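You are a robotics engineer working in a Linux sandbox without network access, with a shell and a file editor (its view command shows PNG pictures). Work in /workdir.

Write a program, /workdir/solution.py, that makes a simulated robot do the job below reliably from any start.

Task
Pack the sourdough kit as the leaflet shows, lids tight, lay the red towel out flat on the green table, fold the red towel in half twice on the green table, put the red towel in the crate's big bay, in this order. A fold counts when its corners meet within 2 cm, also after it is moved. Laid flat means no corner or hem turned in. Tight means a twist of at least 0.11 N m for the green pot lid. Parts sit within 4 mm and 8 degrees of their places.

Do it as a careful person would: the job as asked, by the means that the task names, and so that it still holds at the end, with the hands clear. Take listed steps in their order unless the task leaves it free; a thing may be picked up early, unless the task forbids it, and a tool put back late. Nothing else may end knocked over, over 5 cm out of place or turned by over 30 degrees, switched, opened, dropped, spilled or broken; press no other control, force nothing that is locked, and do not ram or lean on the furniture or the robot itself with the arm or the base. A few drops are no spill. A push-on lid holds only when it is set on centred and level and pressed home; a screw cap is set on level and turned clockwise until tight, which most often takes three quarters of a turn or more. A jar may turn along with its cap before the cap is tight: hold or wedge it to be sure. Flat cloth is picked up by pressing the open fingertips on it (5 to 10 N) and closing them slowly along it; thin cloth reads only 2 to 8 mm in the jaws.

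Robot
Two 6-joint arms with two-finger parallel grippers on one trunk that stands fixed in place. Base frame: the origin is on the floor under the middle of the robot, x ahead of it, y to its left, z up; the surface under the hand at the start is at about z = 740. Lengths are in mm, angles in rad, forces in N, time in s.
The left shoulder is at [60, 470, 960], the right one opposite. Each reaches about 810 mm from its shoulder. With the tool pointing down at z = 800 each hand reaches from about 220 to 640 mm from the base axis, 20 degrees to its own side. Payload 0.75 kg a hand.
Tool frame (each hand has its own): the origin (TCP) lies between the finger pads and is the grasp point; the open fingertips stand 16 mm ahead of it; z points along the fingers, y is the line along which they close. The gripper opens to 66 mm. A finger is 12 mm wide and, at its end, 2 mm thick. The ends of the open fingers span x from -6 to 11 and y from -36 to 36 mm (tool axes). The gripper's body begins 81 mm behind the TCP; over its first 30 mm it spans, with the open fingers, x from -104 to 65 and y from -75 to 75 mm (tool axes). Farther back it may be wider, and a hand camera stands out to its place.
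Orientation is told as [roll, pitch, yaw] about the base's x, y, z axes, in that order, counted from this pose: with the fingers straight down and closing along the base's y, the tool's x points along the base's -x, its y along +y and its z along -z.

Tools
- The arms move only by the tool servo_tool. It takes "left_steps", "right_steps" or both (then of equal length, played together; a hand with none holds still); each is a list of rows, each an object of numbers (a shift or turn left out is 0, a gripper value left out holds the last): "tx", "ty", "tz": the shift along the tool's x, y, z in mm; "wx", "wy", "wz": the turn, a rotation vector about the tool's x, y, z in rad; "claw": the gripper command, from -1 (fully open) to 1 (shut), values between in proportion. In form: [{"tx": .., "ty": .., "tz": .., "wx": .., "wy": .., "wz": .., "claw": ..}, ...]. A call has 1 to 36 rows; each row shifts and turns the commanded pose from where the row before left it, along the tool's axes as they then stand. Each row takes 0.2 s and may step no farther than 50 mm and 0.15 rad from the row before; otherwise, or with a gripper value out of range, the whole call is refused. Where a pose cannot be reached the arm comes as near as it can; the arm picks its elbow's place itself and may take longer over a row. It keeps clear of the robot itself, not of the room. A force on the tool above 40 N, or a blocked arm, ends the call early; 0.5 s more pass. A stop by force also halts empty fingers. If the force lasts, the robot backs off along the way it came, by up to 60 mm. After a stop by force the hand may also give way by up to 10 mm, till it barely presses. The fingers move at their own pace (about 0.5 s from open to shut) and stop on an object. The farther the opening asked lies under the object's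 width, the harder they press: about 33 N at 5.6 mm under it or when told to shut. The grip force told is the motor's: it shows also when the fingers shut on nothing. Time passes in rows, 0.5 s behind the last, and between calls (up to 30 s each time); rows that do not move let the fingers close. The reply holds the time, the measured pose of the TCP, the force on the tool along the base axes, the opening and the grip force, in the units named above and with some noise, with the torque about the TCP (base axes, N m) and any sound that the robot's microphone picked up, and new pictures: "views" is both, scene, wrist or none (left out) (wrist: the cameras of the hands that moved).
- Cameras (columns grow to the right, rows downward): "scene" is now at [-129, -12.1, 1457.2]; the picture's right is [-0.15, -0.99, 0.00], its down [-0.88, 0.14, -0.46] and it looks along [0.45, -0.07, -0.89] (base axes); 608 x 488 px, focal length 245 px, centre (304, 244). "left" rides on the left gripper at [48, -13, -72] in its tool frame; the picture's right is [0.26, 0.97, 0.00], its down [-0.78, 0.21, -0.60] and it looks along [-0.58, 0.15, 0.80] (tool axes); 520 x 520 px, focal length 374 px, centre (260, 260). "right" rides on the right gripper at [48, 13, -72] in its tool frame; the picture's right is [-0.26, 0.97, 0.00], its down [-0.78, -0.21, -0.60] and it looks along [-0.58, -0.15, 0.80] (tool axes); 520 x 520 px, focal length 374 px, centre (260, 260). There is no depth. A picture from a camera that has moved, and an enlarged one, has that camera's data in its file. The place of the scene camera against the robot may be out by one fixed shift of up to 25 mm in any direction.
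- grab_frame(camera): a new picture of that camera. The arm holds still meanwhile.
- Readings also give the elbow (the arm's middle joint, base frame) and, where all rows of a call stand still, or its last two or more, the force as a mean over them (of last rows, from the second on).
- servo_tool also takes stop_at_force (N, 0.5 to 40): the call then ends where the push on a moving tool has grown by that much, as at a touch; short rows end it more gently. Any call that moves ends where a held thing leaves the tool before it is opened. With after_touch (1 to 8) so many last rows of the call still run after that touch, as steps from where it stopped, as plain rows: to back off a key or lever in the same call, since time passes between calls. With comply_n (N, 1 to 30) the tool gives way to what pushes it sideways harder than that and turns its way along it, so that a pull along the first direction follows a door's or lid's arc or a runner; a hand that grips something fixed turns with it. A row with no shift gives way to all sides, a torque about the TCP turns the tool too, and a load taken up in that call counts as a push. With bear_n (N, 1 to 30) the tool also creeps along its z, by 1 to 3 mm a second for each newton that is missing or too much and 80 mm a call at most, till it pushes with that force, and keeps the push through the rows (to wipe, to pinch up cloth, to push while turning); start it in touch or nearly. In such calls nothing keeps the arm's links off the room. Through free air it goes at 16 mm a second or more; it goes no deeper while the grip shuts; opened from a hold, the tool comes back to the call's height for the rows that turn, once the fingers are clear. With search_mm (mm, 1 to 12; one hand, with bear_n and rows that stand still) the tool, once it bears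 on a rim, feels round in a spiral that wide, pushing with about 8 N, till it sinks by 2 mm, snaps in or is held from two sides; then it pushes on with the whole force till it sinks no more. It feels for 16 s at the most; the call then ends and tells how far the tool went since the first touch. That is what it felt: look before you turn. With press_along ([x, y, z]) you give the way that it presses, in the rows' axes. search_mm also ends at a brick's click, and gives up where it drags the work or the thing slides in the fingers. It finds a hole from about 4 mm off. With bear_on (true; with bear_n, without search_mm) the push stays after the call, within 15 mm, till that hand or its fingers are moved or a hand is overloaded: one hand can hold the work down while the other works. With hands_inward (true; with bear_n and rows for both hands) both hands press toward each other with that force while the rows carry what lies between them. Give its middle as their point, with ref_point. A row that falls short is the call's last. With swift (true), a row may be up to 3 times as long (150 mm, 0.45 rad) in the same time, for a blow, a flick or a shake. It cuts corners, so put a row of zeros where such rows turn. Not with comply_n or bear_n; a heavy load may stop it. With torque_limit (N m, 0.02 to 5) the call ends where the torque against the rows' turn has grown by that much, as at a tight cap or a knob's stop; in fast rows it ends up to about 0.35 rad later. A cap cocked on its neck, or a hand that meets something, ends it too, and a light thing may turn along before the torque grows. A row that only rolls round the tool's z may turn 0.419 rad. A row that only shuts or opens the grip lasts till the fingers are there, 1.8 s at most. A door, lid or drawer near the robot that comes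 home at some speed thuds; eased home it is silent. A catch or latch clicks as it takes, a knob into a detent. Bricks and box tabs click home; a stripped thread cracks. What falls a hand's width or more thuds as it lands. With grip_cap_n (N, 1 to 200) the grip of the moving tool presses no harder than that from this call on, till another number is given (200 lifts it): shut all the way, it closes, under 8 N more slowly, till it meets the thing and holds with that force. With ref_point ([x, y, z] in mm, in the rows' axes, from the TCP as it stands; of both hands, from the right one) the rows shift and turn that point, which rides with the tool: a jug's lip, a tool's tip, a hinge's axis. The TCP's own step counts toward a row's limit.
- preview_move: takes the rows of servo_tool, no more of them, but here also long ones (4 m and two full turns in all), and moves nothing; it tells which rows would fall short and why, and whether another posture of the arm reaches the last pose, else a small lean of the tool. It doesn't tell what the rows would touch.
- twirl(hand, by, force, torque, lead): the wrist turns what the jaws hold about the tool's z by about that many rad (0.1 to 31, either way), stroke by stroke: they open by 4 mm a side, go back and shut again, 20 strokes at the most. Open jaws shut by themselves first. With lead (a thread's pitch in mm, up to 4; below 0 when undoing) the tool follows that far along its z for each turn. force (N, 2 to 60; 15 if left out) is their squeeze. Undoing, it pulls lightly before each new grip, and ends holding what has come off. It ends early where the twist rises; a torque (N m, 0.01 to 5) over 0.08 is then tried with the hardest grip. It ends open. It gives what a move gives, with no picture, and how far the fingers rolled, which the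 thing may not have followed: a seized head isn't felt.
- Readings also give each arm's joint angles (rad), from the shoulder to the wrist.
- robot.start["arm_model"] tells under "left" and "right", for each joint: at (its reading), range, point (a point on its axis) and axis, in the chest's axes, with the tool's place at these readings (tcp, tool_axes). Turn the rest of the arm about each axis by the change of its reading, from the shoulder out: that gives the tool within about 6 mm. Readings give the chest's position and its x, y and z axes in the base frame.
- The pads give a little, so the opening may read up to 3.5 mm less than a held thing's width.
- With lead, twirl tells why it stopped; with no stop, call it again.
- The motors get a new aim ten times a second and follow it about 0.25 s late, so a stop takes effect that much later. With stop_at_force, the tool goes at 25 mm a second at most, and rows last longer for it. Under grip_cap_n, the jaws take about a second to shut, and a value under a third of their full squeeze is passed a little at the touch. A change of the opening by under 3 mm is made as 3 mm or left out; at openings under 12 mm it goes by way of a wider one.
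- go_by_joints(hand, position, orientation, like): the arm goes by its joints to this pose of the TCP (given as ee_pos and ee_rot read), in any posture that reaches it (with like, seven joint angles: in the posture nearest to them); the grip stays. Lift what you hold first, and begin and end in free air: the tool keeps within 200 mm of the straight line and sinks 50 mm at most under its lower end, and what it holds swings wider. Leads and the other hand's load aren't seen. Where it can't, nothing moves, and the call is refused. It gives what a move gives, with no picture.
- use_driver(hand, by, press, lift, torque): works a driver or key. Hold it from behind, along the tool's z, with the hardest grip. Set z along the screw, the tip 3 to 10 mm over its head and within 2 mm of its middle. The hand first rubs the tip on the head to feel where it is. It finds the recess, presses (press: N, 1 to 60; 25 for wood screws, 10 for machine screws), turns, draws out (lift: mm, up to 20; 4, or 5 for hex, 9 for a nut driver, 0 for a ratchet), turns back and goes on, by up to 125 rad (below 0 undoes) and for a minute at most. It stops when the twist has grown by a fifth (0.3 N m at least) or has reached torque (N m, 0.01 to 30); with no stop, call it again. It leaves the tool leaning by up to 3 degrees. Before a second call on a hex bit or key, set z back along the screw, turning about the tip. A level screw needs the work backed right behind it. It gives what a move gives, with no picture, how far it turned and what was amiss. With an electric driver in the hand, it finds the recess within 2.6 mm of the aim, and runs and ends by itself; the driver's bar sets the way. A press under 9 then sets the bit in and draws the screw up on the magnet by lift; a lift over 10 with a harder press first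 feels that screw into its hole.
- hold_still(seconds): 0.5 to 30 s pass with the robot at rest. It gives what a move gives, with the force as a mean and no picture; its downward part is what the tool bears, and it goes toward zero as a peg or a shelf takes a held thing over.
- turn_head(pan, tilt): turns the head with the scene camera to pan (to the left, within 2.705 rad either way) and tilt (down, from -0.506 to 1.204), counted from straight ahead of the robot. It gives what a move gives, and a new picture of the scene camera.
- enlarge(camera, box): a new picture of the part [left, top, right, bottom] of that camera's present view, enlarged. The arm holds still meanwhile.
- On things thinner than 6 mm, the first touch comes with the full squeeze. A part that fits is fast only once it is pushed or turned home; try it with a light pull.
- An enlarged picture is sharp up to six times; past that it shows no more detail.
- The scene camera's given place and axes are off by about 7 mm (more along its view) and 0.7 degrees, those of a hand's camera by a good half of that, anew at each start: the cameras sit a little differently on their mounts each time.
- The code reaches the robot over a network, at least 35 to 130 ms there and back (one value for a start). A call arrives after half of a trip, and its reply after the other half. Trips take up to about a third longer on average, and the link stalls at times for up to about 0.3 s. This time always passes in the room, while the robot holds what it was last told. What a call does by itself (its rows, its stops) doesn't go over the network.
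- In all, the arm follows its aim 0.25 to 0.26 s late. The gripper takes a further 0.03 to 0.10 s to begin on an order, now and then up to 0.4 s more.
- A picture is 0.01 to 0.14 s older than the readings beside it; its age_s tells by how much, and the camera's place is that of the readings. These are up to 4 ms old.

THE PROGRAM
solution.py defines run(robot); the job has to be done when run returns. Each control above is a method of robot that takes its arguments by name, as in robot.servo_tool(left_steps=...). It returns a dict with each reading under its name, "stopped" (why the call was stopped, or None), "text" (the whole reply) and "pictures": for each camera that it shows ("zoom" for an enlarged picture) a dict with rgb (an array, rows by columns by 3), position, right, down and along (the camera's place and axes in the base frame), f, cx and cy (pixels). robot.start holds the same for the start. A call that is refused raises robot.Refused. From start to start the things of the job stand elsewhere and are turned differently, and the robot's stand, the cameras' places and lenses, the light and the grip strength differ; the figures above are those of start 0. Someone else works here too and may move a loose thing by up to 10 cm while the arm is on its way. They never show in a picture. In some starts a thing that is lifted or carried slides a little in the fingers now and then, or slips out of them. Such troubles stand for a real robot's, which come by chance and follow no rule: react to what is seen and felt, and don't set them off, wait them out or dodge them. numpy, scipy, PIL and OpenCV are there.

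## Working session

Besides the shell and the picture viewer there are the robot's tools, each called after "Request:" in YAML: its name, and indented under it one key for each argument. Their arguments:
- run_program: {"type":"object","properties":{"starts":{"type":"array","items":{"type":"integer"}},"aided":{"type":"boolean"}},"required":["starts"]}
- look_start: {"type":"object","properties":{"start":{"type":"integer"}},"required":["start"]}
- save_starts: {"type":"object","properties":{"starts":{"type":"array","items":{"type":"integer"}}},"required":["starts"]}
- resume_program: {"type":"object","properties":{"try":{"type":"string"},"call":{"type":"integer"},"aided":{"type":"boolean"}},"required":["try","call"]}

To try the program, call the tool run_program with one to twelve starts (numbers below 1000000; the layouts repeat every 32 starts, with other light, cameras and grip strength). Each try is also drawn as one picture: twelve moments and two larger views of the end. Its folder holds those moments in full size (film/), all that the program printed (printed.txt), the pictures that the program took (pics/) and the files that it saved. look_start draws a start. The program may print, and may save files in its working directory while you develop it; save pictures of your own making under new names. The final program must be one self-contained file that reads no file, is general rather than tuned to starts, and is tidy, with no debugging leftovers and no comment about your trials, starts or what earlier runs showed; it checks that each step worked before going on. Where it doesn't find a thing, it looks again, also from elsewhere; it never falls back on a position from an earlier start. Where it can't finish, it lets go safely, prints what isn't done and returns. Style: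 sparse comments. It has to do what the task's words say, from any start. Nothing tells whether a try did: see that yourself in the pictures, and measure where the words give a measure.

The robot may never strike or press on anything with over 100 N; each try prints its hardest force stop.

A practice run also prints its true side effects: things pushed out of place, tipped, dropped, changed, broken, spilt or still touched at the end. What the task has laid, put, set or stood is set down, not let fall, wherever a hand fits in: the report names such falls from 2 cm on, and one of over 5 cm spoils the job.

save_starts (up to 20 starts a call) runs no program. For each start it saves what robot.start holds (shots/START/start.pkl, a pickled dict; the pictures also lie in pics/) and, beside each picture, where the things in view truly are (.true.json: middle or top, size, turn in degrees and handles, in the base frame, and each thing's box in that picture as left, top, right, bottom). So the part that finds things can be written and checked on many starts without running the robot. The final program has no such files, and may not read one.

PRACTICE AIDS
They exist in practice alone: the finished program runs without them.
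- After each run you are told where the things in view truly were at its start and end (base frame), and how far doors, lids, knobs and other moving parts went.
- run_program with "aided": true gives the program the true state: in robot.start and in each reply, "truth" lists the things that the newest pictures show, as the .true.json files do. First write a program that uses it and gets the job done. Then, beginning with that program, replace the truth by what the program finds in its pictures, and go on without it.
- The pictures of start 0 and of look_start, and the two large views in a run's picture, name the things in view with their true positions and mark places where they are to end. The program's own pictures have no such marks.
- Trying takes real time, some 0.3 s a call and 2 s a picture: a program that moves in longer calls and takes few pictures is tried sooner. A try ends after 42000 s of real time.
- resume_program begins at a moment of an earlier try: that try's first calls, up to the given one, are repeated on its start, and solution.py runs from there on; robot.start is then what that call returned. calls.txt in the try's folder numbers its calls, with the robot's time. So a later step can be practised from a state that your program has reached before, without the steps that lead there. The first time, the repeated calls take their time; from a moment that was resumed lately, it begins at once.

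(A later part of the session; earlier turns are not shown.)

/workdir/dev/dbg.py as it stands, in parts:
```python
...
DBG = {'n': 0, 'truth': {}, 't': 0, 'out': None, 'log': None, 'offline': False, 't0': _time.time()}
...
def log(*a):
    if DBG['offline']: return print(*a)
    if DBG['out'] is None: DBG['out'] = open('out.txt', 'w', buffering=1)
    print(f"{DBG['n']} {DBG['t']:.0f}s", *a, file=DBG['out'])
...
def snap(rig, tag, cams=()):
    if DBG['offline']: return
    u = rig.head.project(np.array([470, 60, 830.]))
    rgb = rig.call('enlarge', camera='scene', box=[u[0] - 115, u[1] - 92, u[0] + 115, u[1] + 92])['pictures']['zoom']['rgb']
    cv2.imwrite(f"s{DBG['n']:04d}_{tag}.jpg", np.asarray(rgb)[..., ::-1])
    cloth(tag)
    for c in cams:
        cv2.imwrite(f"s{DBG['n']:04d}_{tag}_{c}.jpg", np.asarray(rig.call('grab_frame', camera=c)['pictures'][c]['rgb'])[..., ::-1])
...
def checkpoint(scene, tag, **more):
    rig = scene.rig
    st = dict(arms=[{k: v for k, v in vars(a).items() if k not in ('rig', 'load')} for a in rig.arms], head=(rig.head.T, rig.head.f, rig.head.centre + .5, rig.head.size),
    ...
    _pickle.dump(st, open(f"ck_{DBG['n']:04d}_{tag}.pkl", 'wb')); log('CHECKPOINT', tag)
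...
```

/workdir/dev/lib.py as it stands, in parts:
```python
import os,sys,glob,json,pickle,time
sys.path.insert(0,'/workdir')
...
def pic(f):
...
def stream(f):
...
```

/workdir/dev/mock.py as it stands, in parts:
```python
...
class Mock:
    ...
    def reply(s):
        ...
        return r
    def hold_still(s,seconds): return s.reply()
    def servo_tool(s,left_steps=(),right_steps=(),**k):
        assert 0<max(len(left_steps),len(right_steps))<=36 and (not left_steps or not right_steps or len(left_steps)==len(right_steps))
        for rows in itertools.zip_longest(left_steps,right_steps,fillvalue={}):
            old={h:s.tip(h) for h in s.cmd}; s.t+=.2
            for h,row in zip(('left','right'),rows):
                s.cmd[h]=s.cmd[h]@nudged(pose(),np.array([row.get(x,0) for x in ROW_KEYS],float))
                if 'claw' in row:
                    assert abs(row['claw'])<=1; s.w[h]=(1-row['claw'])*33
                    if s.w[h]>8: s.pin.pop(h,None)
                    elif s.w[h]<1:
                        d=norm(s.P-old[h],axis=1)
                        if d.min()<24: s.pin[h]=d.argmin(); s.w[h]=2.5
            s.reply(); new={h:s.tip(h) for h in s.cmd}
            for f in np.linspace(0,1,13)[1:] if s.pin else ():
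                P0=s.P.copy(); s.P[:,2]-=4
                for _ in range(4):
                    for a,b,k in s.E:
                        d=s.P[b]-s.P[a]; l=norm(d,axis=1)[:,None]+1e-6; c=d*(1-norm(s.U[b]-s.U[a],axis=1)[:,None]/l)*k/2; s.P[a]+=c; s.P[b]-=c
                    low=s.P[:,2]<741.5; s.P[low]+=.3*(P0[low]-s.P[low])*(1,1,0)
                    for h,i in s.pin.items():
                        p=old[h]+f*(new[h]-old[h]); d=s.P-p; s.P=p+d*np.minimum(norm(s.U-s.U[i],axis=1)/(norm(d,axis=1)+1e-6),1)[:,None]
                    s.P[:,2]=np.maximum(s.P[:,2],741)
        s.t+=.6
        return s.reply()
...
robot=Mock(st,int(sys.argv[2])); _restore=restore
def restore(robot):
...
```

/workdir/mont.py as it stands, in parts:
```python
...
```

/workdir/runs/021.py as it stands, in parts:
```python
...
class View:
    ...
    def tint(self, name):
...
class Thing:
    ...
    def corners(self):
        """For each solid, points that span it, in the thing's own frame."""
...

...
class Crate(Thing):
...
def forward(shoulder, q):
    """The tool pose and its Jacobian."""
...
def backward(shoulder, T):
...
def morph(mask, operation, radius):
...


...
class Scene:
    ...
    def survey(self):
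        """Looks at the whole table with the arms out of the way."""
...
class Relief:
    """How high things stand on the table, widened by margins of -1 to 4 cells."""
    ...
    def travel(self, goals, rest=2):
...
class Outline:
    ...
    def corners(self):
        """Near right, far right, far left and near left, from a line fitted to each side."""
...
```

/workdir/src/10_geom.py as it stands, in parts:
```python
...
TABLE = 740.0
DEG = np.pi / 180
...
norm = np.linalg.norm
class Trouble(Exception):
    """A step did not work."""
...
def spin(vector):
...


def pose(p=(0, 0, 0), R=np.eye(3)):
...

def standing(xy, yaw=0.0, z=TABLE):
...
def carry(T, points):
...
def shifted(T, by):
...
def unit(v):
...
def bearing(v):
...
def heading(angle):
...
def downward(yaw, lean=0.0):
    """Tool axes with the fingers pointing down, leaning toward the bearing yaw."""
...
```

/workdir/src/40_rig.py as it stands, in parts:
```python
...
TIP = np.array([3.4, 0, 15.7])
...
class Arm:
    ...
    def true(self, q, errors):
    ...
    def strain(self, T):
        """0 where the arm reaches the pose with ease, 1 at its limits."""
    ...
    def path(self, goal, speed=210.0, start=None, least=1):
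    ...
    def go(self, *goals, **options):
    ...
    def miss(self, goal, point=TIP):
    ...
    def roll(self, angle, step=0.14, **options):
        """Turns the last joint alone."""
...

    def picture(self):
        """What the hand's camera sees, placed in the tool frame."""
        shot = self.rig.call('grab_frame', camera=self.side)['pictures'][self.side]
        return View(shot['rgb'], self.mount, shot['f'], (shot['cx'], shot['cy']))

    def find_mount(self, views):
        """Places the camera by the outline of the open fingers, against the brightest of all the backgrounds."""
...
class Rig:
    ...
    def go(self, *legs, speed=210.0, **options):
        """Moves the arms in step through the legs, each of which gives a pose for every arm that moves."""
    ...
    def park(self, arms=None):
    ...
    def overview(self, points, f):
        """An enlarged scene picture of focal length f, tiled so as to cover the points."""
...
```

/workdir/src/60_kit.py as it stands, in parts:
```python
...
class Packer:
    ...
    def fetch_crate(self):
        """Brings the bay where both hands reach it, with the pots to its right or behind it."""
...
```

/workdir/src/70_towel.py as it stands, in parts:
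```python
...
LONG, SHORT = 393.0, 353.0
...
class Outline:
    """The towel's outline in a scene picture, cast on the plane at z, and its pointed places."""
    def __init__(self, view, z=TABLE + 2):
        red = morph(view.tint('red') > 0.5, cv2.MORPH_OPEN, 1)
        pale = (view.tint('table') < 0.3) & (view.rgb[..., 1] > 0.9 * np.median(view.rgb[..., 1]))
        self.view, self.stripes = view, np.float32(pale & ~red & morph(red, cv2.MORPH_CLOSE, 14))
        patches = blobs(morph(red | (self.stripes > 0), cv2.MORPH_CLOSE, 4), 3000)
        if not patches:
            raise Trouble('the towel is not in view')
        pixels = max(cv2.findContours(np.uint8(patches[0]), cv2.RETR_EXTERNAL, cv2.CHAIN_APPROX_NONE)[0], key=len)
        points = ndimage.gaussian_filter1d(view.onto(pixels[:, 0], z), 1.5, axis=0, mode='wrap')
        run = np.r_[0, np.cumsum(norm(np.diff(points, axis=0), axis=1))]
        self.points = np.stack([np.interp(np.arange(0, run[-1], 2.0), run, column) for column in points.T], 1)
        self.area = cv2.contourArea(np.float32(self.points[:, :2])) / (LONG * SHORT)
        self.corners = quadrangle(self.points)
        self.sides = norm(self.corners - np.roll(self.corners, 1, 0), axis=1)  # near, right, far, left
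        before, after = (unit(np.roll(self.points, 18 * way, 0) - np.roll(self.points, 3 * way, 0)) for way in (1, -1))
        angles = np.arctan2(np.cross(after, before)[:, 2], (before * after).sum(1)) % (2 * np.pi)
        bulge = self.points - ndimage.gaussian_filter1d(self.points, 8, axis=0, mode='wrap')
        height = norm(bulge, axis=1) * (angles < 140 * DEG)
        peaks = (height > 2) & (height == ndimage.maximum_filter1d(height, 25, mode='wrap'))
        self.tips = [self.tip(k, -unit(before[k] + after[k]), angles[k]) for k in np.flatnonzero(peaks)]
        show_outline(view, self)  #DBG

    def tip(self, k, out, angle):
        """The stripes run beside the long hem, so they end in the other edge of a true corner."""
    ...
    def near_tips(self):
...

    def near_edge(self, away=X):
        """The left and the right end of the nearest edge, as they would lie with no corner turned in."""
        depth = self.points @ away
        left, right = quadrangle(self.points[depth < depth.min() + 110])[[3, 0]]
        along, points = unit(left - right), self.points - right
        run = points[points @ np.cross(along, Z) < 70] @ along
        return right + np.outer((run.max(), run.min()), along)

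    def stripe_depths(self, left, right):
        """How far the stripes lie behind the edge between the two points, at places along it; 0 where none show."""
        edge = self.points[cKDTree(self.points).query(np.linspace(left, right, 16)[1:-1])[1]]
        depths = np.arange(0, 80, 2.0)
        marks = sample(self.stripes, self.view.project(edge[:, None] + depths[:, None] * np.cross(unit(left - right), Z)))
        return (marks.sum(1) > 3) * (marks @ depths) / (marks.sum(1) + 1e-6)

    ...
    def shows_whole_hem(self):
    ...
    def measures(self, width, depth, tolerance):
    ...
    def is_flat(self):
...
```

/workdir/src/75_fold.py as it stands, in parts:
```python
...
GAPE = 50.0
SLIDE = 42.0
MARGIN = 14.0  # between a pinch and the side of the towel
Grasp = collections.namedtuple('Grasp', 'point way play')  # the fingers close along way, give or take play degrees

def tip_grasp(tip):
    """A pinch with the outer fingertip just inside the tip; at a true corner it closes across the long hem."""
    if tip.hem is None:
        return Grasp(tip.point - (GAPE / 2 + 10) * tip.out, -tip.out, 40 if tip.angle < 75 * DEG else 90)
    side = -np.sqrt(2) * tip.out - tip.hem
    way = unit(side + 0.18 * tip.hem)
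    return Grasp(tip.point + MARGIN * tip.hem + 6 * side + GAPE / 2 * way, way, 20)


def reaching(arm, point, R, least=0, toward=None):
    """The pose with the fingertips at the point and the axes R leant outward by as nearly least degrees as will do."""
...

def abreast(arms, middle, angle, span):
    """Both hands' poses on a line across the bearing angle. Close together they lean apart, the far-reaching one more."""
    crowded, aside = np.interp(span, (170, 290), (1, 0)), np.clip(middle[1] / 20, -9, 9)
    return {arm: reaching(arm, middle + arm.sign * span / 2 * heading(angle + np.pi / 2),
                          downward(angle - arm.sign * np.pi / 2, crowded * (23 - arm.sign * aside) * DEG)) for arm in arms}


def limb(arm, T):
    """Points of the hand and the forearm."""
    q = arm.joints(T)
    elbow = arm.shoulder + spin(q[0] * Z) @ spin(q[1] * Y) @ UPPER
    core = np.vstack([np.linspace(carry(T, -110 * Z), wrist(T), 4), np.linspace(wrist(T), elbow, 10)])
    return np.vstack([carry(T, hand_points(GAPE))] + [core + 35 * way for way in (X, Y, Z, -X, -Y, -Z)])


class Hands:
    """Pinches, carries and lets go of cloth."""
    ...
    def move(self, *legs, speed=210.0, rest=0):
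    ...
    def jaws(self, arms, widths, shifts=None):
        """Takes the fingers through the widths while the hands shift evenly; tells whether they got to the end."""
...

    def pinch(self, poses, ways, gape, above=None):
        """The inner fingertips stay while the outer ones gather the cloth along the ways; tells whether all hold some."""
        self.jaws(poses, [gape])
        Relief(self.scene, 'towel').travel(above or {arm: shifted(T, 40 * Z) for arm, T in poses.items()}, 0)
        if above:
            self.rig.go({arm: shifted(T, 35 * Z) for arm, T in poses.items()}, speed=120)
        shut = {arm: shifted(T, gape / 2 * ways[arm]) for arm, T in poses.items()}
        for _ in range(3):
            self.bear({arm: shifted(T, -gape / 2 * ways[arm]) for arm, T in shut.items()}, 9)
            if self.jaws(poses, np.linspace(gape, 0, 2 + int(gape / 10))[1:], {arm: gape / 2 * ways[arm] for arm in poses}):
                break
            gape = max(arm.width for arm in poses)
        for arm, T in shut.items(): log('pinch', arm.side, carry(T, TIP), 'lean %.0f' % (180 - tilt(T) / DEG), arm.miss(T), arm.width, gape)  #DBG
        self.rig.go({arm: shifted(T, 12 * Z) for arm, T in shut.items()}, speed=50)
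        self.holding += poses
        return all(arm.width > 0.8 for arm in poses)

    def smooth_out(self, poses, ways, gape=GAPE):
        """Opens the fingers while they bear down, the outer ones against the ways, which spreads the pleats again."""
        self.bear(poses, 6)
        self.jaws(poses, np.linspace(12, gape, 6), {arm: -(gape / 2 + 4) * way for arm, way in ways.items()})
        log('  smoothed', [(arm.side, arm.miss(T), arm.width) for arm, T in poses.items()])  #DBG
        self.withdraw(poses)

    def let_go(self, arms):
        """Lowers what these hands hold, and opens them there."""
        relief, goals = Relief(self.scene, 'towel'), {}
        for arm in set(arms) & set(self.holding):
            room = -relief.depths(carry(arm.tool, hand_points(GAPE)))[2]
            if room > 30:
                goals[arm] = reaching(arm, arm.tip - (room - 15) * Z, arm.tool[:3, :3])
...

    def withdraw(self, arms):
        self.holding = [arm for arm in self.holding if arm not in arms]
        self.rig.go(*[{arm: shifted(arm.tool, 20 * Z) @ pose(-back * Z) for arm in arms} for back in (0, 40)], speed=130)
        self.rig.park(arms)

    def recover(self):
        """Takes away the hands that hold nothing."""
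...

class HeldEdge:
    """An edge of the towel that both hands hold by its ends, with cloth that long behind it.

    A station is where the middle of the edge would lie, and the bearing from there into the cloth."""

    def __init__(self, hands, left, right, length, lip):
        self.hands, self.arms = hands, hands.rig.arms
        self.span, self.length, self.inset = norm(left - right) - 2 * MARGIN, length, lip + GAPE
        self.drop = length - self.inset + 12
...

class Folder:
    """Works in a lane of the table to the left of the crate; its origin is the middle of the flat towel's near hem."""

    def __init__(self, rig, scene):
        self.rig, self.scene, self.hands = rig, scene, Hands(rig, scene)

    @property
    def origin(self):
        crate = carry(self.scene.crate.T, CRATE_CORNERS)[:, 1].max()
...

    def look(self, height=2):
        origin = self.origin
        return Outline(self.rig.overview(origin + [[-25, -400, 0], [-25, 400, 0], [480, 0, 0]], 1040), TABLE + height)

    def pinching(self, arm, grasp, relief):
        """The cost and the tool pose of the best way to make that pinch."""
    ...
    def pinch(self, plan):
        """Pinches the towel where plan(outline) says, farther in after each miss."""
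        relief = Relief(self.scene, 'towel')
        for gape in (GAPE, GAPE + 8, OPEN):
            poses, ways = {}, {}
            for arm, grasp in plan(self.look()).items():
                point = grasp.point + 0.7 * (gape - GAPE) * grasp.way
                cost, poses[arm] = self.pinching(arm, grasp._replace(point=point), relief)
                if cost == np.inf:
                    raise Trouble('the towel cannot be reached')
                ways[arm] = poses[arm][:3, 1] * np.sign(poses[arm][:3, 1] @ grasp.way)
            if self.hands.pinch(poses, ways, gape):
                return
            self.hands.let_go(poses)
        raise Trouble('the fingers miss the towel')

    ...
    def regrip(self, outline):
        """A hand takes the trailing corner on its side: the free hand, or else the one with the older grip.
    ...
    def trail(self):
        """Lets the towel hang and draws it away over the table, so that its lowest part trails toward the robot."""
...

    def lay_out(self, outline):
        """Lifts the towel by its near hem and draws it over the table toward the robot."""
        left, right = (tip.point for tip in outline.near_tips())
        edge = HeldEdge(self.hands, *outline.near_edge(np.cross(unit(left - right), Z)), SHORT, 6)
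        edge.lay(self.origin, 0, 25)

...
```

View /workdir/v/a.png

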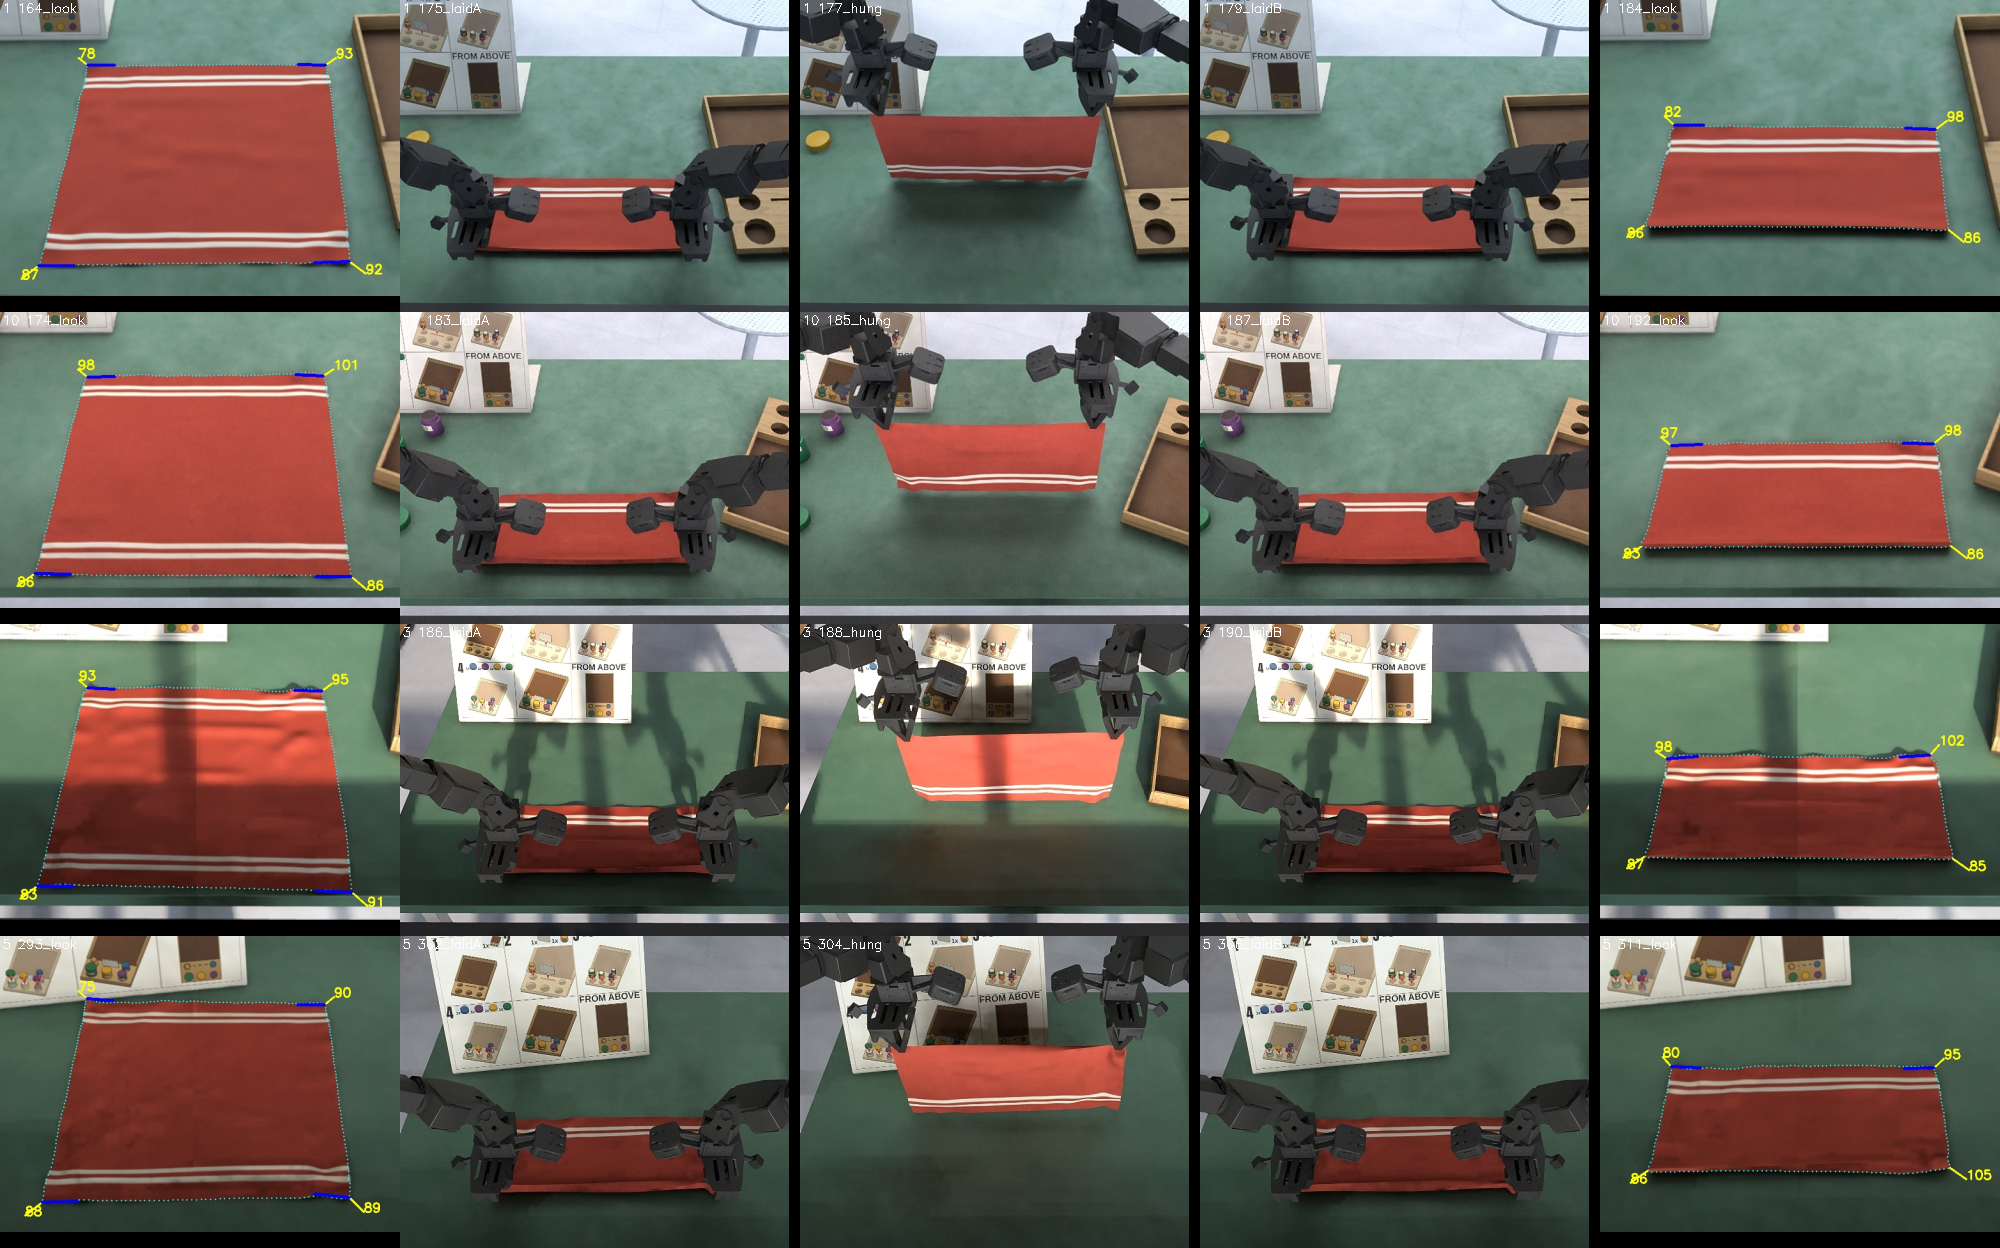

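```bash
cd /workdir && for s in 1 10 3 5 0 2 4 8 11 15 22 25; do awk '/SLANT [0-9]/{p=14} p>0&&/SLANT|pinch|span|look|CLOTH/{print; p--}' runs/021_start$s/out.txt | grep -A9 "SLANT 45" | cut -c1-170 | sed "s/^/$s: /" | head -11; done; grep -h "span" runs/021_start{1,10,3,5}/out.txt | tail -50 | awk '{printf "%s %.0f %.0f; ", $1,$4,$5}'
```

```text
1: 144 268s SLANT 45
1: 146 268s   look area 0.685 flaw 54.2 [477.8 329.7 256.4 220.6] [[293, -96], [621, -61], [607, 194], [454, 353]] [([621, 229], 135), ([591, 267], 109), ([450, 319], 87), (
1: 146 268s   CLOTH  [[592, -122, 749], [308, -56, 749], [446, 312, 742], [592, 235, 746]] 0.65 776.0 {}
1: 150 278s pinch left [465.2 283.6 742. ] yaw 25 lean 0 [  9.9 -22.8  11.4] 2.0 50.0
1: 150 278s pinch right [350.4 -29.4 742. ] yaw 115 lean 0 [20.4 11.4  9.3] 2.0 50.0
1: 154 284s span 341.5497422097283 322.0343309105007
1: 162 304s   look area 1.013 flaw 5.1 [394.  352.8 391.7 351.9] [[268, -127], [621, -125], [614, 266], [262, 266]] [([616, 268], 78), ([260, 266], 86), ([269, -125], 92), (
1: 162 304s   CLOTH  [[616, -132, 741], [264, -133, 747], [256, 259, 741], [605, 258, 751]] 0.99 751.0 {}
1: 164 304s   look area 1.013 flaw 5.1 [394.  352.7 391.7 351.9] [[268, -127], [621, -125], [614, 265], [262, 266]] [([617, 267], 78), ([261, 267], 87), ([270, -126], 91), (
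1: 164 304s   CLOTH  [[616, -132, 741], [264, -133, 747], [256, 259, 741], [605, 258, 751]] 0.99 751.0 {}
4: 155 295s SLANT 45
4: 157 295s   look area 0.373 flaw 65.3 [493.3 184.2 203.8 222.7] [[531, -165], [639, -16], [655, 187], [480, 325]] [([674, 223], 82), ([485, 255], 95), ([544, -127], 128), 
4: 157 295s   CLOTH  [[661, 227, 751], [551, 238, 744], [564, 29, 742], [557, -127, 766]] 0.36 775.0 {}
4: 162 300s   look area 0.373 flaw 68.5 [492.5 179.8 202.7 226.3] [[536, -161], [640, -14], [654, 187], [476, 327]] [([673, 223], 82), ([485, 256], 94), ([545, -127], 129), 
4: 162 300s   CLOTH  [[661, 227, 751], [551, 238, 744], [564, 29, 742], [557, -127, 766]] 0.36 775.0 {}
4: 167 312s pinch right [ 569.4 -106.1  742. ] yaw 25 lean 15 [-8.4 21.6  7.2] 4.3 50.0
4: 172 324s   look area 0.332 flaw 34.2 [432.4 128.3 344.  132.5] [[782, -215], [729, -98], [414, 40], [369, -84]] [([785, -118], 111), ([410, 27], 92), ([376, -78], 106), (
4: 172 324s   CLOTH  [[556, -91, 741], [399, 32, 763], [609, -147, 817], [557, -148, 939]] 0.21 944.0 {}
4: 174 324s   look area 0.332 flaw 35.2 [429.5 125.3 344.4 132.7] [[779, -214], [729, -99], [414, 40], [369, -84]] [([785, -119], 111), ([409, 27], 90), ([376, -79], 107), (
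4: 174 324s   CLOTH  [[556, -91, 741], [399, 32, 763], [612, -148, 817], [557, -148, 939]] 0.21 944.0 {}
8: 228 441s SLANT 45
8: 230 441s   look area 0.899 flaw 10.3 [393.3 323.5 388.6 306. ] [[294, -93], [617, -87], [608, 301], [302, 299]] [([617, 264], 138), ([604, 303], 93), ([304, 299], 93), ([
8: 230 441s   CLOTH  [[316, 306, 743], [579, 274, 742], [608, -77, 743], [308, -86, 741]] 0.87 762.0 {}
8: 234 453s pinch left [329.5 270.1 742. ] yaw 44 lean 0 [ 15.1 -16.8  10.8] 2.2 50.0
8: 234 453s pinch right [321.1 -63.4 742. ] yaw 134 lean 0 [13.6 17.   7.3] 2.2 50.0
8: 237 458s span 327.9188177269919 311.7747320366152
8: 245 478s   look area 1.010 flaw 16.4 [395.8 352.8 392.7 345.4] [[274, -104], [626, -91], [616, 301], [271, 290]] [([633, -86], 83), ([617, 292], 90), ([266, 293], 93), ([
8: 245 478s   CLOTH  [[279, 298, 743], [624, 296, 748], [633, -80, 755], [283, -95, 741]] 0.99 755.0 {}
8: 247 478s   look area 1.010 flaw 17.4 [396.3 352.6 392.1 345.3] [[274, -105], [626, -91], [616, 300], [271, 291]] [([633, -86], 83), ([616, 292], 84), ([266, 292], 93), ([
8: 247 478s   CLOTH  [[279, 298, 743], [624, 296, 748], [633, -80, 755], [283, -95, 741]] 0.99 755.0 {}
11: 221 428s SLANT 45
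11: 223 428s   look area 0.673 flaw 46.2 [467.9 271.8 265.3 248. ] [[397, -170], [652, -74], [636, 190], [412, 297]] [([677, 243], 50), ([428, 255], 105), ([397, -130], 90), 
11: 223 428s   CLOTH  [[414, -134, 741], [639, -39, 744], [637, 234, 744], [436, 246, 752]] 0.64 778.0 {}
11: 227 440s pinch left [452.3 224.6 742. ] yaw 40 lean 0 [ 15.9 -18.2   9.2] 2.0 50.0
11: 227 440s pinch right [ 425.7 -103.3  742. ] yaw 130 lean 0 [17.1 16.5  9.6] 0.0 50.0
11: 233 451s   look area 0.699 flaw 40.5 [458.6 299.3 276.7 229.5] [[366, -182], [651, -91], [618, 183], [408, 274]] [([668, -52], 104), ([662, 224], 54), ([423, 249], 110), 
11: 233 451s   CLOTH  [[385, -144, 745], [637, -53, 745], [624, 218, 743], [430, 239, 757]] 0.68 781.0 {}
11: 238 464s pinch left [449.  212.4 742. ] yaw 37 lean 0 [ 18.3 -23.6  12.2] 2.5 58.0
11: 238 464s pinch right [ 404.8 -112.8  742. ] yaw 127 lean 0 [21.8 18.7  8.8] 3.0 58.0
11: 242 470s span 329.80817257535966 311.16409054825743
121 443 435; 137 347 333; 154 342 322; 172 384 369; 130 480 469; 148 351 338; 164 311 303; 180 372 364; 130 395 387; 148 310 299; 166 317 307; 183 389 370; 129 347 333; 190 258 250; 214 342 333; 232 362 351; 249 328 307; 267 329 319; 283 366 356; 299 375 365; 
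```

```bash
cd /workdir && for f in $(grep -l "slipped out" runs/*/out.txt); do grep -n "slipped out" $f | grep -v towel | sed "s#^#$f #" ; done; grep -n "dump" runs/*/out.txt | head -20; cat > dev/t35.py <<'E'
exec(open('/workdir/dev/lib.py').read())
for d in sorted(glob.glob('/workdir/runs/0*_start*')):
    if not os.path.exists(d+'/log.pkl'): continue
    n=0; held={'left':None,'right':None}; out=[]
    for i,(name,k,r,_) in enumerate(stream(d+'/log.pkl')):
        if 'left_grip_force' not in r: continue
        for h in held:
            g=r[h+'_grip_force']>10 and r[h+'_grip_width']>1
            st=r.get('stopped') or ''
            if 'held thing' in st and h in st and held[h] and not any('claw' in x for x in k.get(h+'_steps',[])):
                out.append((i,h,'grasp',held[h][0],'w',held[h][1],'dt %.0f'%(r['time_s']-held[h][3]),np.int32(np.array(r[h+'_ee_pos'])-held[h][2]).tolist()))
            if g and not held[h]: n+=1; held[h]=(n,r[h+'_grip_width'],np.array(r[h+'_ee_pos']),r['time_s'])
            if not g: held[h]=None
    print(d[14:],n,out)
E
python3 dev/t35.py
```

```text
runs/010_start6/out.txt 38:47 70s TROUBLE the brush slipped out of the fingers
runs/014_start0/out.txt 142:157 208s TROUBLE the green pot slipped out of the fingers
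runs/014_start25/out.txt 227:249 331s TROUBLE the yellow pot slipped out of the fingers
runs/014_start3/out.txt 92:106 144s TROUBLE the brush slipped out of the fingers
runs/014_start3/out.txt 113:126 168s TROUBLE the brush slipped out of the fingers
runs/014_start3/out.txt 134:146 191s TROUBLE the brush slipped out of the fingers
runs/014_start3/out.txt 347:342 429s TROUBLE the brush slipped out of the fingers
runs/014_start3/out.txt 531:467 561s TROUBLE the brush slipped out of the fingersTraceback (most recent call last):
  File "/workdir/dev/t35.py", line 5, in <module>
    for i,(name,k,r,_) in enumerate(stream(d+'/log.pkl')):
          ^^^^^^^^^^^^
ValueError: too many values to unpack (expected 4)
```

```bash
cd /workdir && sed -i 's/for i,(name,k,r,_) in/for i,(name,k,r,*_) in/; s/if .left_grip_force. not in r: continue/if not isinstance(r,dict) or "left_grip_force" not in r: continue/' dev/t35.py && python3 dev/t35.py | cut -c1-330; sed -n 84,100p runs/014_start3/out.txt | cut -c1-250;  sed -n 220,236p runs/014_start25/out.txt | cut -c1-250; sed -n 136,146p runs/014_start0/out.txt | cut -c1-250; sed -n 32,42p runs/010_start6/out.txt | cut -c1-250
```

```text
004_start0 0 []
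005_start0 0 []
005_start14 0 []
005_start5 0 []
006_start1 0 []
006_start11 0 []
006_start15 0 []
006_start23 0 []
006_start24 0 []
006_start3 0 []
006_start5 0 []
006_start8 0 []
007_start14 0 []
007_start17 0 []
008_start12 0 []
008_start2 0 []
008_start3 0 []
008_start6 0 []
009_start2 0 []
010_start12 8 []
010_start2 9 []
010_start6 8 [(46, 'right', 'grasp', 2, 'w', 36.0, 'dt 3', [1, -1, 75])]
011_start2 0 []
011_start6 0 []
012_start2 0 []
012_start6 0 []
013_start0 10 []
013_start12 33 []
013_start2 25 []
013_start6 6 []
014_start0 22 [(156, 'left', 'grasp', 6, 'w', 50.8, 'dt 4', [-49, -114, 35])]
014_start10 23 []
014_start11 7 []
014_start15 20 []
014_start22 21 []
014_start25 23 [(248, 'right', 'grasp', 9, 'w', 45.4, 'dt 4', [10, -13, 83])]
014_start3 9 [(105, 'left', 'grasp', 4, 'w', 36.4, 'dt 6', [-267, -394, 74]), (125, 'left', 'grasp', 5, 'w', 36.4, 'dt 1', [0, 3, 10]), (145, 'left', 'grasp', 6, 'w', 35.3, 'dt 2', [-2, 1, 13]), (341, 'left', 'grasp', 7, 'w', 32.4, 'dt 2', [-2, 1, 12]), (466, 'right', 'grasp', 9, 'w', 37.1, 'dt 2', [0, -4, 12])]
014_start8 22 []
015_start0 13 []
015_start10 8 [(112, 'left', 'grasp', 8, 'w', 1.5, 'dt 34', [224, -85, 261])]
015_start11 10 []
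015_start15 12 []
015_start22 16 [(183, 'left', 'grasp', 16, 'w', 3.6, 'dt 19', [-5, 2, 13])]
015_start25 11 []
015_start8 13 [(53, 'left', 'grasp', 5, 'w', 40.7, 'dt 2', [0, -1, 89]), (129, 'left', 'grasp', 13, 'w', 4.4, 'dt 8', [-11, 312, 116]), (129, 'right', 'grasp', 12, 'w', 2.2, 'dt 43', [-24, -119, 126])]
016_start22 3 []
017_start22 1 []
018_start22 4 []
019_start0 14 []
019_start1 12 []
019_start10 12 []
019_start2 18 [(222, 'left', 'grasp', 15, 'w', 8.1, 'dt 2', [0, 3, 5])]
019_start22 12 []
019_start4 10 [(115, 'left', 'grasp', 10, 'w', 1.9, 'dt 28', [270, 20, 126]), (215, 'left', 'grasp', 10, 'w', 1.9, 'dt 211', [270, 20, 138]), (255, 'left', 'grasp', 10, 'w', 1.9, 'dt 286', [270, 15, 129])]
019_start5 15 [(206, 'right', 'grasp', 13, 'w', 1.7, 'dt 3', [-2, -1, 120])]
019_start8 15 []
020_start4 8 []
021_start0 19 []
021_start1 17 []
021_start10 14 []
021_start11 27 []
021_start15 21 []
021_start2 22 []
021_start22 31 []
021_start25 32 [(49, 'right', 'grasp', 4, 'w', 40.6, 'dt 2', [-2, -2, 164])]
021_start3 20 []
021_start4 27 []
021_start5 24 []
021_start8 25 [(34, 'left', 'grasp', 2, 'w', 36.3, 'dt 4', [-300, 23, 178])]
022_start1 0 []
023_start1 5 []
024_start10 4 []
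025_start10 6 []
026_start10 7 []
97 130s   TRUE brush [576.0, 410.0, 768.0] tilt 0 yaw -9.0 est-true [ 0.8  1.3 -1.2] tilt 0.0 yaw 0.0 {}
99 132s      lower [-0.1 -1.1 10.7] 0.6
100 133s      lower [-0.4 -1.1  6.1] 0.9
101 134s      lower [ 0.2 -1.1  0.9] 0.6
102 135s      lower [-0.1 -0.8 -1.3] 0.0
102 135s taking brush [-0.1 -0.8 -1.3]
104 138s took brush 36.4
106 144s   ! servo_tool {'stopped': 'stopped in row 18 (left hand): the held thing left the tool; the commanded pose is now the measured one', 'stopped in row 18 (left hand)': 'the held thing left the tool; the commanded pose is now the measured one'
106 144s TROUBLE the brush slipped out of the fingers
106 144s   RAW {'name': 'round flour brush', 'centre': [382.0, 127.0, 759.0], 'size': [38.0, 38.0, 56.0], 'yaw': 37.0, 'tilt': 91, 'foot_top_z': [732.0, 786.0]}
115 151s   find green pot 0.51
115 151s   find yellow pot 0.39
115 151s   find purple pot 0.55
115 151s   find blue pot 0.57
115 151s   find brush 0.46
115 151s   find green lid 0.84
115 151s   find yellow lid 0.82
241 321s   TRUE yellow pot [308.0, -80.0, 768.0] tilt 0 yaw -39.0 est-true [ 0.4 -1.2 -0. ] tilt 0.0 yaw 0.0 {}
243 324s      lower [0.1 1.7 9.4] 0.0
244 324s      lower [-2.1 -1.6  3.1] 0.0
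245 325s      lower [-0.2 -0.3 -0. ] 0.5
245 325s taking yellow pot [-0.2 -0.3 -0. ]
247 327s took yellow pot 45.4
249 331s   ! servo_tool {'stopped': 'stopped in row 5 (right hand): the held thing left the tool; the commanded pose is now the measured one', 'stopped in row 5 (right hand)': 'the held thing left the tool; the commanded pose is now the measured one'
249 331s TROUBLE the yellow pot slipped out of the fingers
249 331s   RAW {'name': 'flour pot', 'centre': [292.0, -75.0, 768.0], 'size': [47.0, 47.0, 56.0], 'yaw': -40.0, 'tilt': 0, 'foot_top_z': [740.0, 796.0]}
256 335s   find yellow pot 0.45
256 335s   find purple pot 0.39
256 335s   find blue pot 0.54
256 335s   find green lid 0.85
256 335s   find yellow lid 0.85
256 335s   find purple lid 0.86
256 335s   find blue lid 0.85
256 335s   TRUE crate [610.0, -262.0, 758.0] tilt 0 yaw -22.0 est-true [ 1.4 -1.4 -0. ] tilt 0.0 yaw -21.6 {}
151 201s      lower [-1.2 -0.8  7.3] 0.6
152 201s      lower [ 0.5 -0.3  3.1] 1.4
153 202s      lower [ 0.2 -0.1 -0.5] 1.2
153 202s taking green pot [ 0.2 -0.1 -0.5]
155 205s took green pot 50.8
157 208s   ! servo_tool {'stopped': 'stopped in row 5 (left hand): the held thing left the tool; the commanded pose is now the measured one', 'stopped in row 5 (left hand)': 'the held thing left the tool; the commanded pose is now the measured one'}
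157 208s TROUBLE the green pot slipped out of the fingers
157 208s   RAW {'name': 'starter pot', 'centre': [500.0, 276.0, 771.0], 'size': [52.0, 52.0, 62.0], 'yaw': 106.0, 'tilt': 0, 'foot_top_z': [740.0, 802.0]}
166 215s   find green pot 0.52
166 215s   find yellow pot 0.58
166 215s   find purple pot 0.54
40 60s   TRUE brush [315.0, 41.0, 768.0] tilt 0 yaw -33.0 est-true [ 0.5 -1.4 -1.2] tilt 0.0 yaw 0.0 {}
42 64s    settle [-0.6 -1.  -3.6] [-0.  -0.1 -0. ] [  0.7  -0.7  13.9  -1.1 -13.4   1. ]
43 65s    settle [-0.6 -0.3  0.6] [-0.2  0.1 -0. ] [ 0.6  0.7 -3.3  0.1  6.3  1. ]
45 67s took brush [1.1 2.1 2.3] 36.0
45 67s   TRUE brush [317.0, 43.0, 769.0] tilt 0 yaw -33.0 est-true [-1.5 -3.4 -2.2] tilt 0.0 yaw 0.0 {}
47 70s   ! servo_tool {'stopped': 'stopped in row 4 (right hand): the held thing left the tool; the commanded pose is now the measured one', 'stopped in row 4 (right hand)': 'the held thing left the tool; the commanded pose is now the measured one'}
47 70s TROUBLE the brush slipped out of the fingers
58 80s   find green pot 0.5
58 80s   find yellow pot 0.55
58 80s   find purple pot 0.51
58 80s   find blue pot 0.55
```

```bash
cd /workdir && cp src/75_fold.py dev/75_fold_026.py && python3 - <<'E'
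import re
s=open('src/75_fold.py').read()
# constants
s=s.replace("""SLIDE = 42.0
MARGIN = 14.0  # between a pinch and the side of the towel
""","")
a=s.index("def abreast("); b=s.index("def limb(")
s=s[:a]+s[b:]
s=s.replace("tip.point + MARGIN * tip.hem","tip.point + 14 * tip.hem")
s=s.replace('''    def pinch(self, poses, ways, gape, above=None):
        """The inner fingertips stay while the outer ones gather the cloth along the ways; tells whether all hold some."""
        self.jaws(poses, [gape])
        Relief(self.scene, 'towel').travel(above or {arm: shifted(T, 40 * Z) for arm, T in poses.items()}, 0)
        if above:
            self.rig.go({arm: shifted(T, 35 * Z) for arm, T in poses.items()}, speed=120)
''','''    def approach(self, poses, gape):
        self.jaws(poses, [gape])
        Relief(self.scene, 'towel').travel({arm: shifted(T, 40 * Z) for arm, T in poses.items()}, 0)

    def pinch(self, poses, ways, gape=GAPE):
        """The outer fingertips gather the cloth along the ways, or with no way both do; tells whether all hold some."""
''')
s=s.replace('''        self.withdraw(poses)

    def let_go(self, arms):''','''        self.withdraw(poses)

    def slip_off(self, way):
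        """Opens the fingers a little and goes on that way, so that the pleat falls forward."""
        self.jaws(self.holding, (14, 24))
        self.withdraw(self.holding, (14 * way + 6 * Z, 30 * way + 45 * Z))

    def let_go(self, arms):''')
s=s.replace('''    def withdraw(self, arms):
        self.holding = [arm for arm in self.holding if arm not in arms]
        self.rig.go(*[{arm: shifted(arm.tool, 20 * Z) @ pose(-back * Z) for arm in arms} for back in (0, 40)], speed=130)
''','''    def withdraw(self, arms, steps=(20 * Z,)):
        self.holding = [arm for arm in self.holding if arm not in arms]
        legs = [{arm: shifted(arm.tool, step) for arm in arms} for step in steps]
        self.rig.go(*legs, {arm: T @ pose(-40 * Z) for arm, T in legs[-1].items()}, speed=130)
''')
a=s.index("class HeldEdge:"); b=s.index("class Folder:")
s=s[:a]+'''class Drape:
    """The towel as both hands hold it on a line, with cloth that long hanging from them.

    The line is given by its middle and by the bearing across it, away from the robot."""

    def __init__(self, hands, length, at_edge=False, splay=-90 * DEG):
        self.hands, self.arms = hands, hands.rig.arms
        self.length, self.drop, self.at_edge, self.splay = length, length + 12, at_edge, splay
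        self.middle = self.angle = self.span = None

    def poses(self, middle, angle, wider=0):
        """Close together the hands lean apart, the far-reaching one more."""
        crowded, aside = np.interp(self.span, (170, 290), (1, 0)), np.clip(middle[1] / 20, -9, 9)
        return {arm: reaching(arm, middle + arm.sign * (self.span / 2 + wider) * heading(angle + np.pi / 2),
                              downward(angle + arm.sign * self.splay, crowded * (23 - arm.sign * aside) * DEG))
                for arm in self.arms}

    def ways(self):
        return {arm: self.at_edge * heading(self.angle - arm.sign * (np.pi / 2 - abs(self.splay))) for arm in self.arms}

    def approach(self, left, right):
        self.middle, self.span = np.r_[(left + right)[:2] / 2, TABLE + 2], norm(left - right)
        self.angle = bearing(np.cross(left - right, Z))
        self.hands.approach(self.poses(self.middle + 30 * Z, self.angle, 30 * (self.span < 250)), GAPE)

    def pick_up(self):
        poses, ways = self.poses(self.middle, self.angle), self.ways()
        self.hands.move({arm: shifted(T, 35 * Z) for arm, T in poses.items()}, speed=120)
        held = self.hands.pinch(poses, ways)
        left, right = (carry(poses[arm], TIP) + GAPE / 2 * ways[arm] for arm in self.arms)
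        self.middle, self.span = (left + right) / 2 + 12 * Z, norm(left - right)
        if held:
            self.span *= 1.022
            self.sweep(self.middle, self.angle, *[(0.3 * z * self.at_edge, z) for z in (70, self.drop + 40)])
        else:
            self.smooth_out()
        return held

    def sweep(self, origin, angle, *offsets, speed=150, rest=0):
        """Takes the line through places given by how far they lie behind and above the origin."""
        legs = []
        for behind, above in offsets:
            middle = origin + behind * heading(angle) + above * Z
            count = int(max(norm(middle - self.middle) / (0.2 * speed), abs(angle - self.angle) / 0.09)) + 2
            legs += list(map(self.poses, np.linspace(self.middle, middle, count), np.linspace(self.angle, angle, count)))[1:]
            self.middle, self.angle = middle, angle
        self.hands.move(*legs, speed=240, rest=rest)

    def hover(self, end, angle):
        self.sweep(end, angle, (self.length - 10, self.drop + 55), rest=2)

    def lay(self, end, angle, lead):
        """Lays the cloth down toward the end; its lowest edge lands too far off by lead and is drawn straight."""
        far, drop = self.length + lead, self.drop
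        self.hover(end, angle)
        self.sweep(end, angle, (far, drop + 12), rest=2)
        snap(self.hands.rig, 'hung')  #DBG
        self.sweep(end, angle, (far - .15 * drop, .95 * drop), (far - .42 * drop, .72 * drop), (20, 30), (0, 14))
        snap(self.hands.rig, 'laid')  #DBG
        if self.at_edge:
            self.smooth_out()
        else:
            self.hands.slip_off(-heading(angle))

    def smooth_out(self):
        self.span -= 4
        self.hands.smooth_out(self.poses(self.middle - 12 * Z, self.angle), self.ways())


'''+s[b:]
s=s.replace('''    def look(self, height=2):
        origin = self.origin
        return Outline(self.rig.overview(origin + [[-25, -400, 0], [-25, 400, 0], [480, 0, 0]], 1040), TABLE + height)
''','''    def picture(self):
        return self.rig.overview(self.origin + [[-25, -400, 0], [-25, 400, 0], [480, 0, 0]], 1040)

    def look(self, height=2):
        return Outline(self.picture(), TABLE + height)
''')
s=s.replace('''            if self.hands.pinch(poses, ways, gape):
                return''','''            self.hands.approach(poses, gape)
            if self.hands.pinch(poses, ways, gape):
                return''')
a=s.index("    def lay_out(")
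s=s[:a]+'''    def lift(self, drape, plan, height=2):
        """Lifts the towel by the two points that plan(outline, deeper) gives, farther in after each miss."""
        for deeper in (0, 2, 4, 6):
            outline = self.look(height)
            drape.approach(*plan(outline, deeper))
            if outline.has_moved(self.picture()):
                log('MOVED')  #DBG
                self.rig.park()
            elif drape.pick_up():
                return drape
        raise Trouble('the fingers miss the towel')

    def lay_out(self):
        """Lifts the towel by its near corners and draws it over the table toward the robot."""
        def plan(outline, deeper):
            left, right = (tip.point for tip in outline.near_tips())
            along = (26 + deeper) * unit(left - right)
            return left + np.cross(along, Z) - along, right + np.cross(along, Z) + along

        self.lift(Drape(self.hands, SHORT - 44, True, 45 * DEG), plan).lay(self.origin + 44 * X, 0, 25)

    def iron(self, outline):
        """Strokes the far corners flat: the inner fingertip pins the cloth, the outer one skims over it."""
        relief, poses, ways = Relief(self.scene, 'towel'), {}, {}
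        for arm, corner in zip(self.rig.arms, outline.corners[[2, 1]]):
            way = unit(outline.corners.mean(0) - corner)
            cost, T = self.pinching(arm, Grasp(corner + 20 * way, way, 30), relief)
            if cost < np.inf:
                ways[arm] = way = unit(T[:3, 1] * (T[:3, 1] @ way))
                poses[arm] = pose(corner + 54 * way, spin(3 * DEG * np.cross(Z, way)) @ T[:3, :3]) @ pose(-TIP)
        if poses:
            self.hands.approach(poses, 0)
            self.hands.smooth_out(poses, ways, 56)

    def flatten(self):
        laid = 0
        for _ in self.rounds:
            try:
                outline = self.look()
                if self.hands.holding:
                    self.regrip(outline)
                elif outline.is_flat():
                    return
                elif outline.shows_whole_hem() and laid < 2:
                    laid += 1
                    self.lay_out()
                    outline = self.look()
                    if outline.measures(LONG, SHORT, 22):
                        self.iron(outline)
                else:
                    laid = 0
                    self.pinch(self.first_grip)
            except Trouble as trouble:
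                log('TROUBLE', trouble)  #DBG
                self.hands.recover()
            while self.hands.holding:
                try:
                    self.trail()
                    break
                except Trouble as trouble:
                    log('TROUBLE', trouble)  #DBG
                    self.hands.let_go(sorted(self.hands.holding, key=lambda arm: arm.width)[:1])
        raise Trouble('the towel does not lie flat')

    def halve(self, length, sides, margins, spine, angle, height):
        """Lifts the towel by the middles of two sides, so that both halves hang, and lays them down together."""
        def plan(outline, deeper):
            left, right = outline.middles()[sides]
            along = unit(left - right)
            return np.array([left - (margins[0] + deeper) * along, right + margins[1] * along]) + 2.5 * np.cross(along, Z)

        self.lift(Drape(self.hands, (length - GAPE) / 2), plan, height).lay(spine + GAPE / 2 * heading(angle), angle, 20)
        return self.look(height + 3)

    def fold_lengthwise(self):
        """Leaves the doubled towel aslant, so that each hand reaches the middle of one long side."""
        x = max(self.origin[0] + 65, 355)
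        outline = self.halve(SHORT, [3, 1], (18, 18), np.array([x, 1.3 * x - 376, TABLE]), 25 * DEG, 2)
        log('fold1', np.int32(outline.stripe_depths(*outline.corners[[1, 2]])))  #DBG

    def fold_across(self):
        self.halve(LONG, [2, 0], (20, 12), np.array([max(self.origin[0] + 20, 330), 155, TABLE]), -15 * DEG, 5)

    def stow(self):
        """Lifts the folded towel by its last fold and lays it into the bay."""
        def plan(outline, deeper):
            left, right = outline.corners[[3, 0]]
            along = unit(left - right)
            return np.array([left - 20 * along, right + 12 * along]) + (GAPE / 2 + 10 + deeper) * np.cross(along, Z)

        crate = self.scene.crate
        angle = (bearing(crate.T[:3, 0]) + 30 * DEG) % (np.pi / 2) - 30 * DEG
        drape = self.lift(Drape(self.hands, LONG / 2 - GAPE - 10, True), plan, 8)
        drape.lay(carry(crate.T, Crate.BAY) - (drape.length - LONG / 4) * heading(angle), angle, 10)
        self.look(12)
'''
s=s.replace("""        self.rig, self.scene, self.hands = rig, scene, Hands(rig, scene)
""","""        self.rig, self.scene, self.hands = rig, scene, Hands(rig, scene)
        self.rounds = iter(range(36))
""")
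open('src/75_fold.py','w').write(s)
s=open('src/70_towel.py').read()
a=s.index("    def near_edge("); b=s.index("    def stripe_depths(")
s=s[:a]+'''    def middles(self):
        """The places on the near, right, far and left side that lie halfway between the very tips of the corners."""
        before, after = (unit(self.corners - np.roll(self.corners, way, 0)) for way in (1, -1))
        tips = np.array([self.points[far > far.max() - 3].mean(0) for far in unit(before + after) @ self.points.T])
        halfway = (tips + np.roll(tips, 1, 0)) / 2
        edge = self.points[cKDTree(self.points).query(halfway, 21)[1]].mean(1)
        return edge + ((halfway - edge) * before).sum(1, keepdims=True) * before

    def has_moved(self, view):
        return (morph(view.tint('red') > 0.5, cv2.MORPH_OPEN, 2) & ~morph(self.red, cv2.MORPH_DILATE, 6)).sum() > 800

'''+s[b:]
s=s.replace("        red = morph(view.tint('red') > 0.5, cv2.MORPH_OPEN, 1)\n","        self.red = red = morph(view.tint('red') > 0.5, cv2.MORPH_OPEN, 1)\n")
open('src/70_towel.py','w').write(s)
s=open('dev/mock.py').read()
s=s.replace("            s.reply(); new=","            s.reply(); s.close(); new=").replace("    def hold_still(","""    def close(s):
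        A=[getattr(s.rig,h) for h in s.cmd]; T=[a.true(backward(a.shoulder,s.read[a.side]),a.errors) for a in A]
        s.near=min(s.near,cKDTree(limb(A[0],T[0])).query(limb(A[1],T[1]))[0].min()); s.hard=np.maximum(s.hard,[a.strain(t) for a,t in zip(A,T)])
    def hold_still(""").replace("        for rows in itertools.zip_longest","        s.near,s.hard=999,0\n        for rows in itertools.zip_longest").replace("        s.t+=.6\n","        s.t+=.6\n        if s.near<40 or max(s.hard)>.75: print('   near %.0f strain'%s.near,s.hard)\n")
open('dev/mock.py','w').write(s)
E
cat > dev/x9.py <<'E'
def run(robot):
    rig, s, more = restore(robot); f = Folder(rig, s); p = Packer(rig, s)
    s.pots, s.lids, s.packed = [], [], [s.scraper, s.brush]
    try:
        f.flatten()
        f.iron(f.look())
        f.fold_lengthwise(); checkpoint(s, 'fold1')
        f.fold_across(); checkpoint(s, 'fold2')
        if DBG['offline']: s.crate.T = standing((410, -228), 0.1)
        else: s.survey(); p.fetch_crate(); checkpoint(s, 'fetched')
        f.stow()
    except Trouble as e: log('TROUBLE', e)
E
time python3 dev/mock.py runs/021_start10/ck_0172_flat.pkl 0 dev/x9.py | cut -c1-220
```

```text
RESUME mock 0
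  look 1.00 2 [392.42 352.   392.52 353.75] [[272, -156], [624, -156], [626, 236], [272, 236]]
  look 1.00 2 [392.42 352.   392.52 353.75] [[272, -156], [624, -156], [626, 236], [272, 236]]
  smoothed [('left', array([17.09, 25.75, -0.  ]), 56.0), ('right', array([ 20.91, -29.72,   0.  ]), 56.0)]
  look 1.00 2 [392.42 352.   392.52 353.75] [[272, -156], [624, -156], [626, 236], [272, 236]]
TROUBLE an arm is held up
time 21.799999999999972
real	0m1.326s
user	0m1.402s
sys	0m0.104s
```

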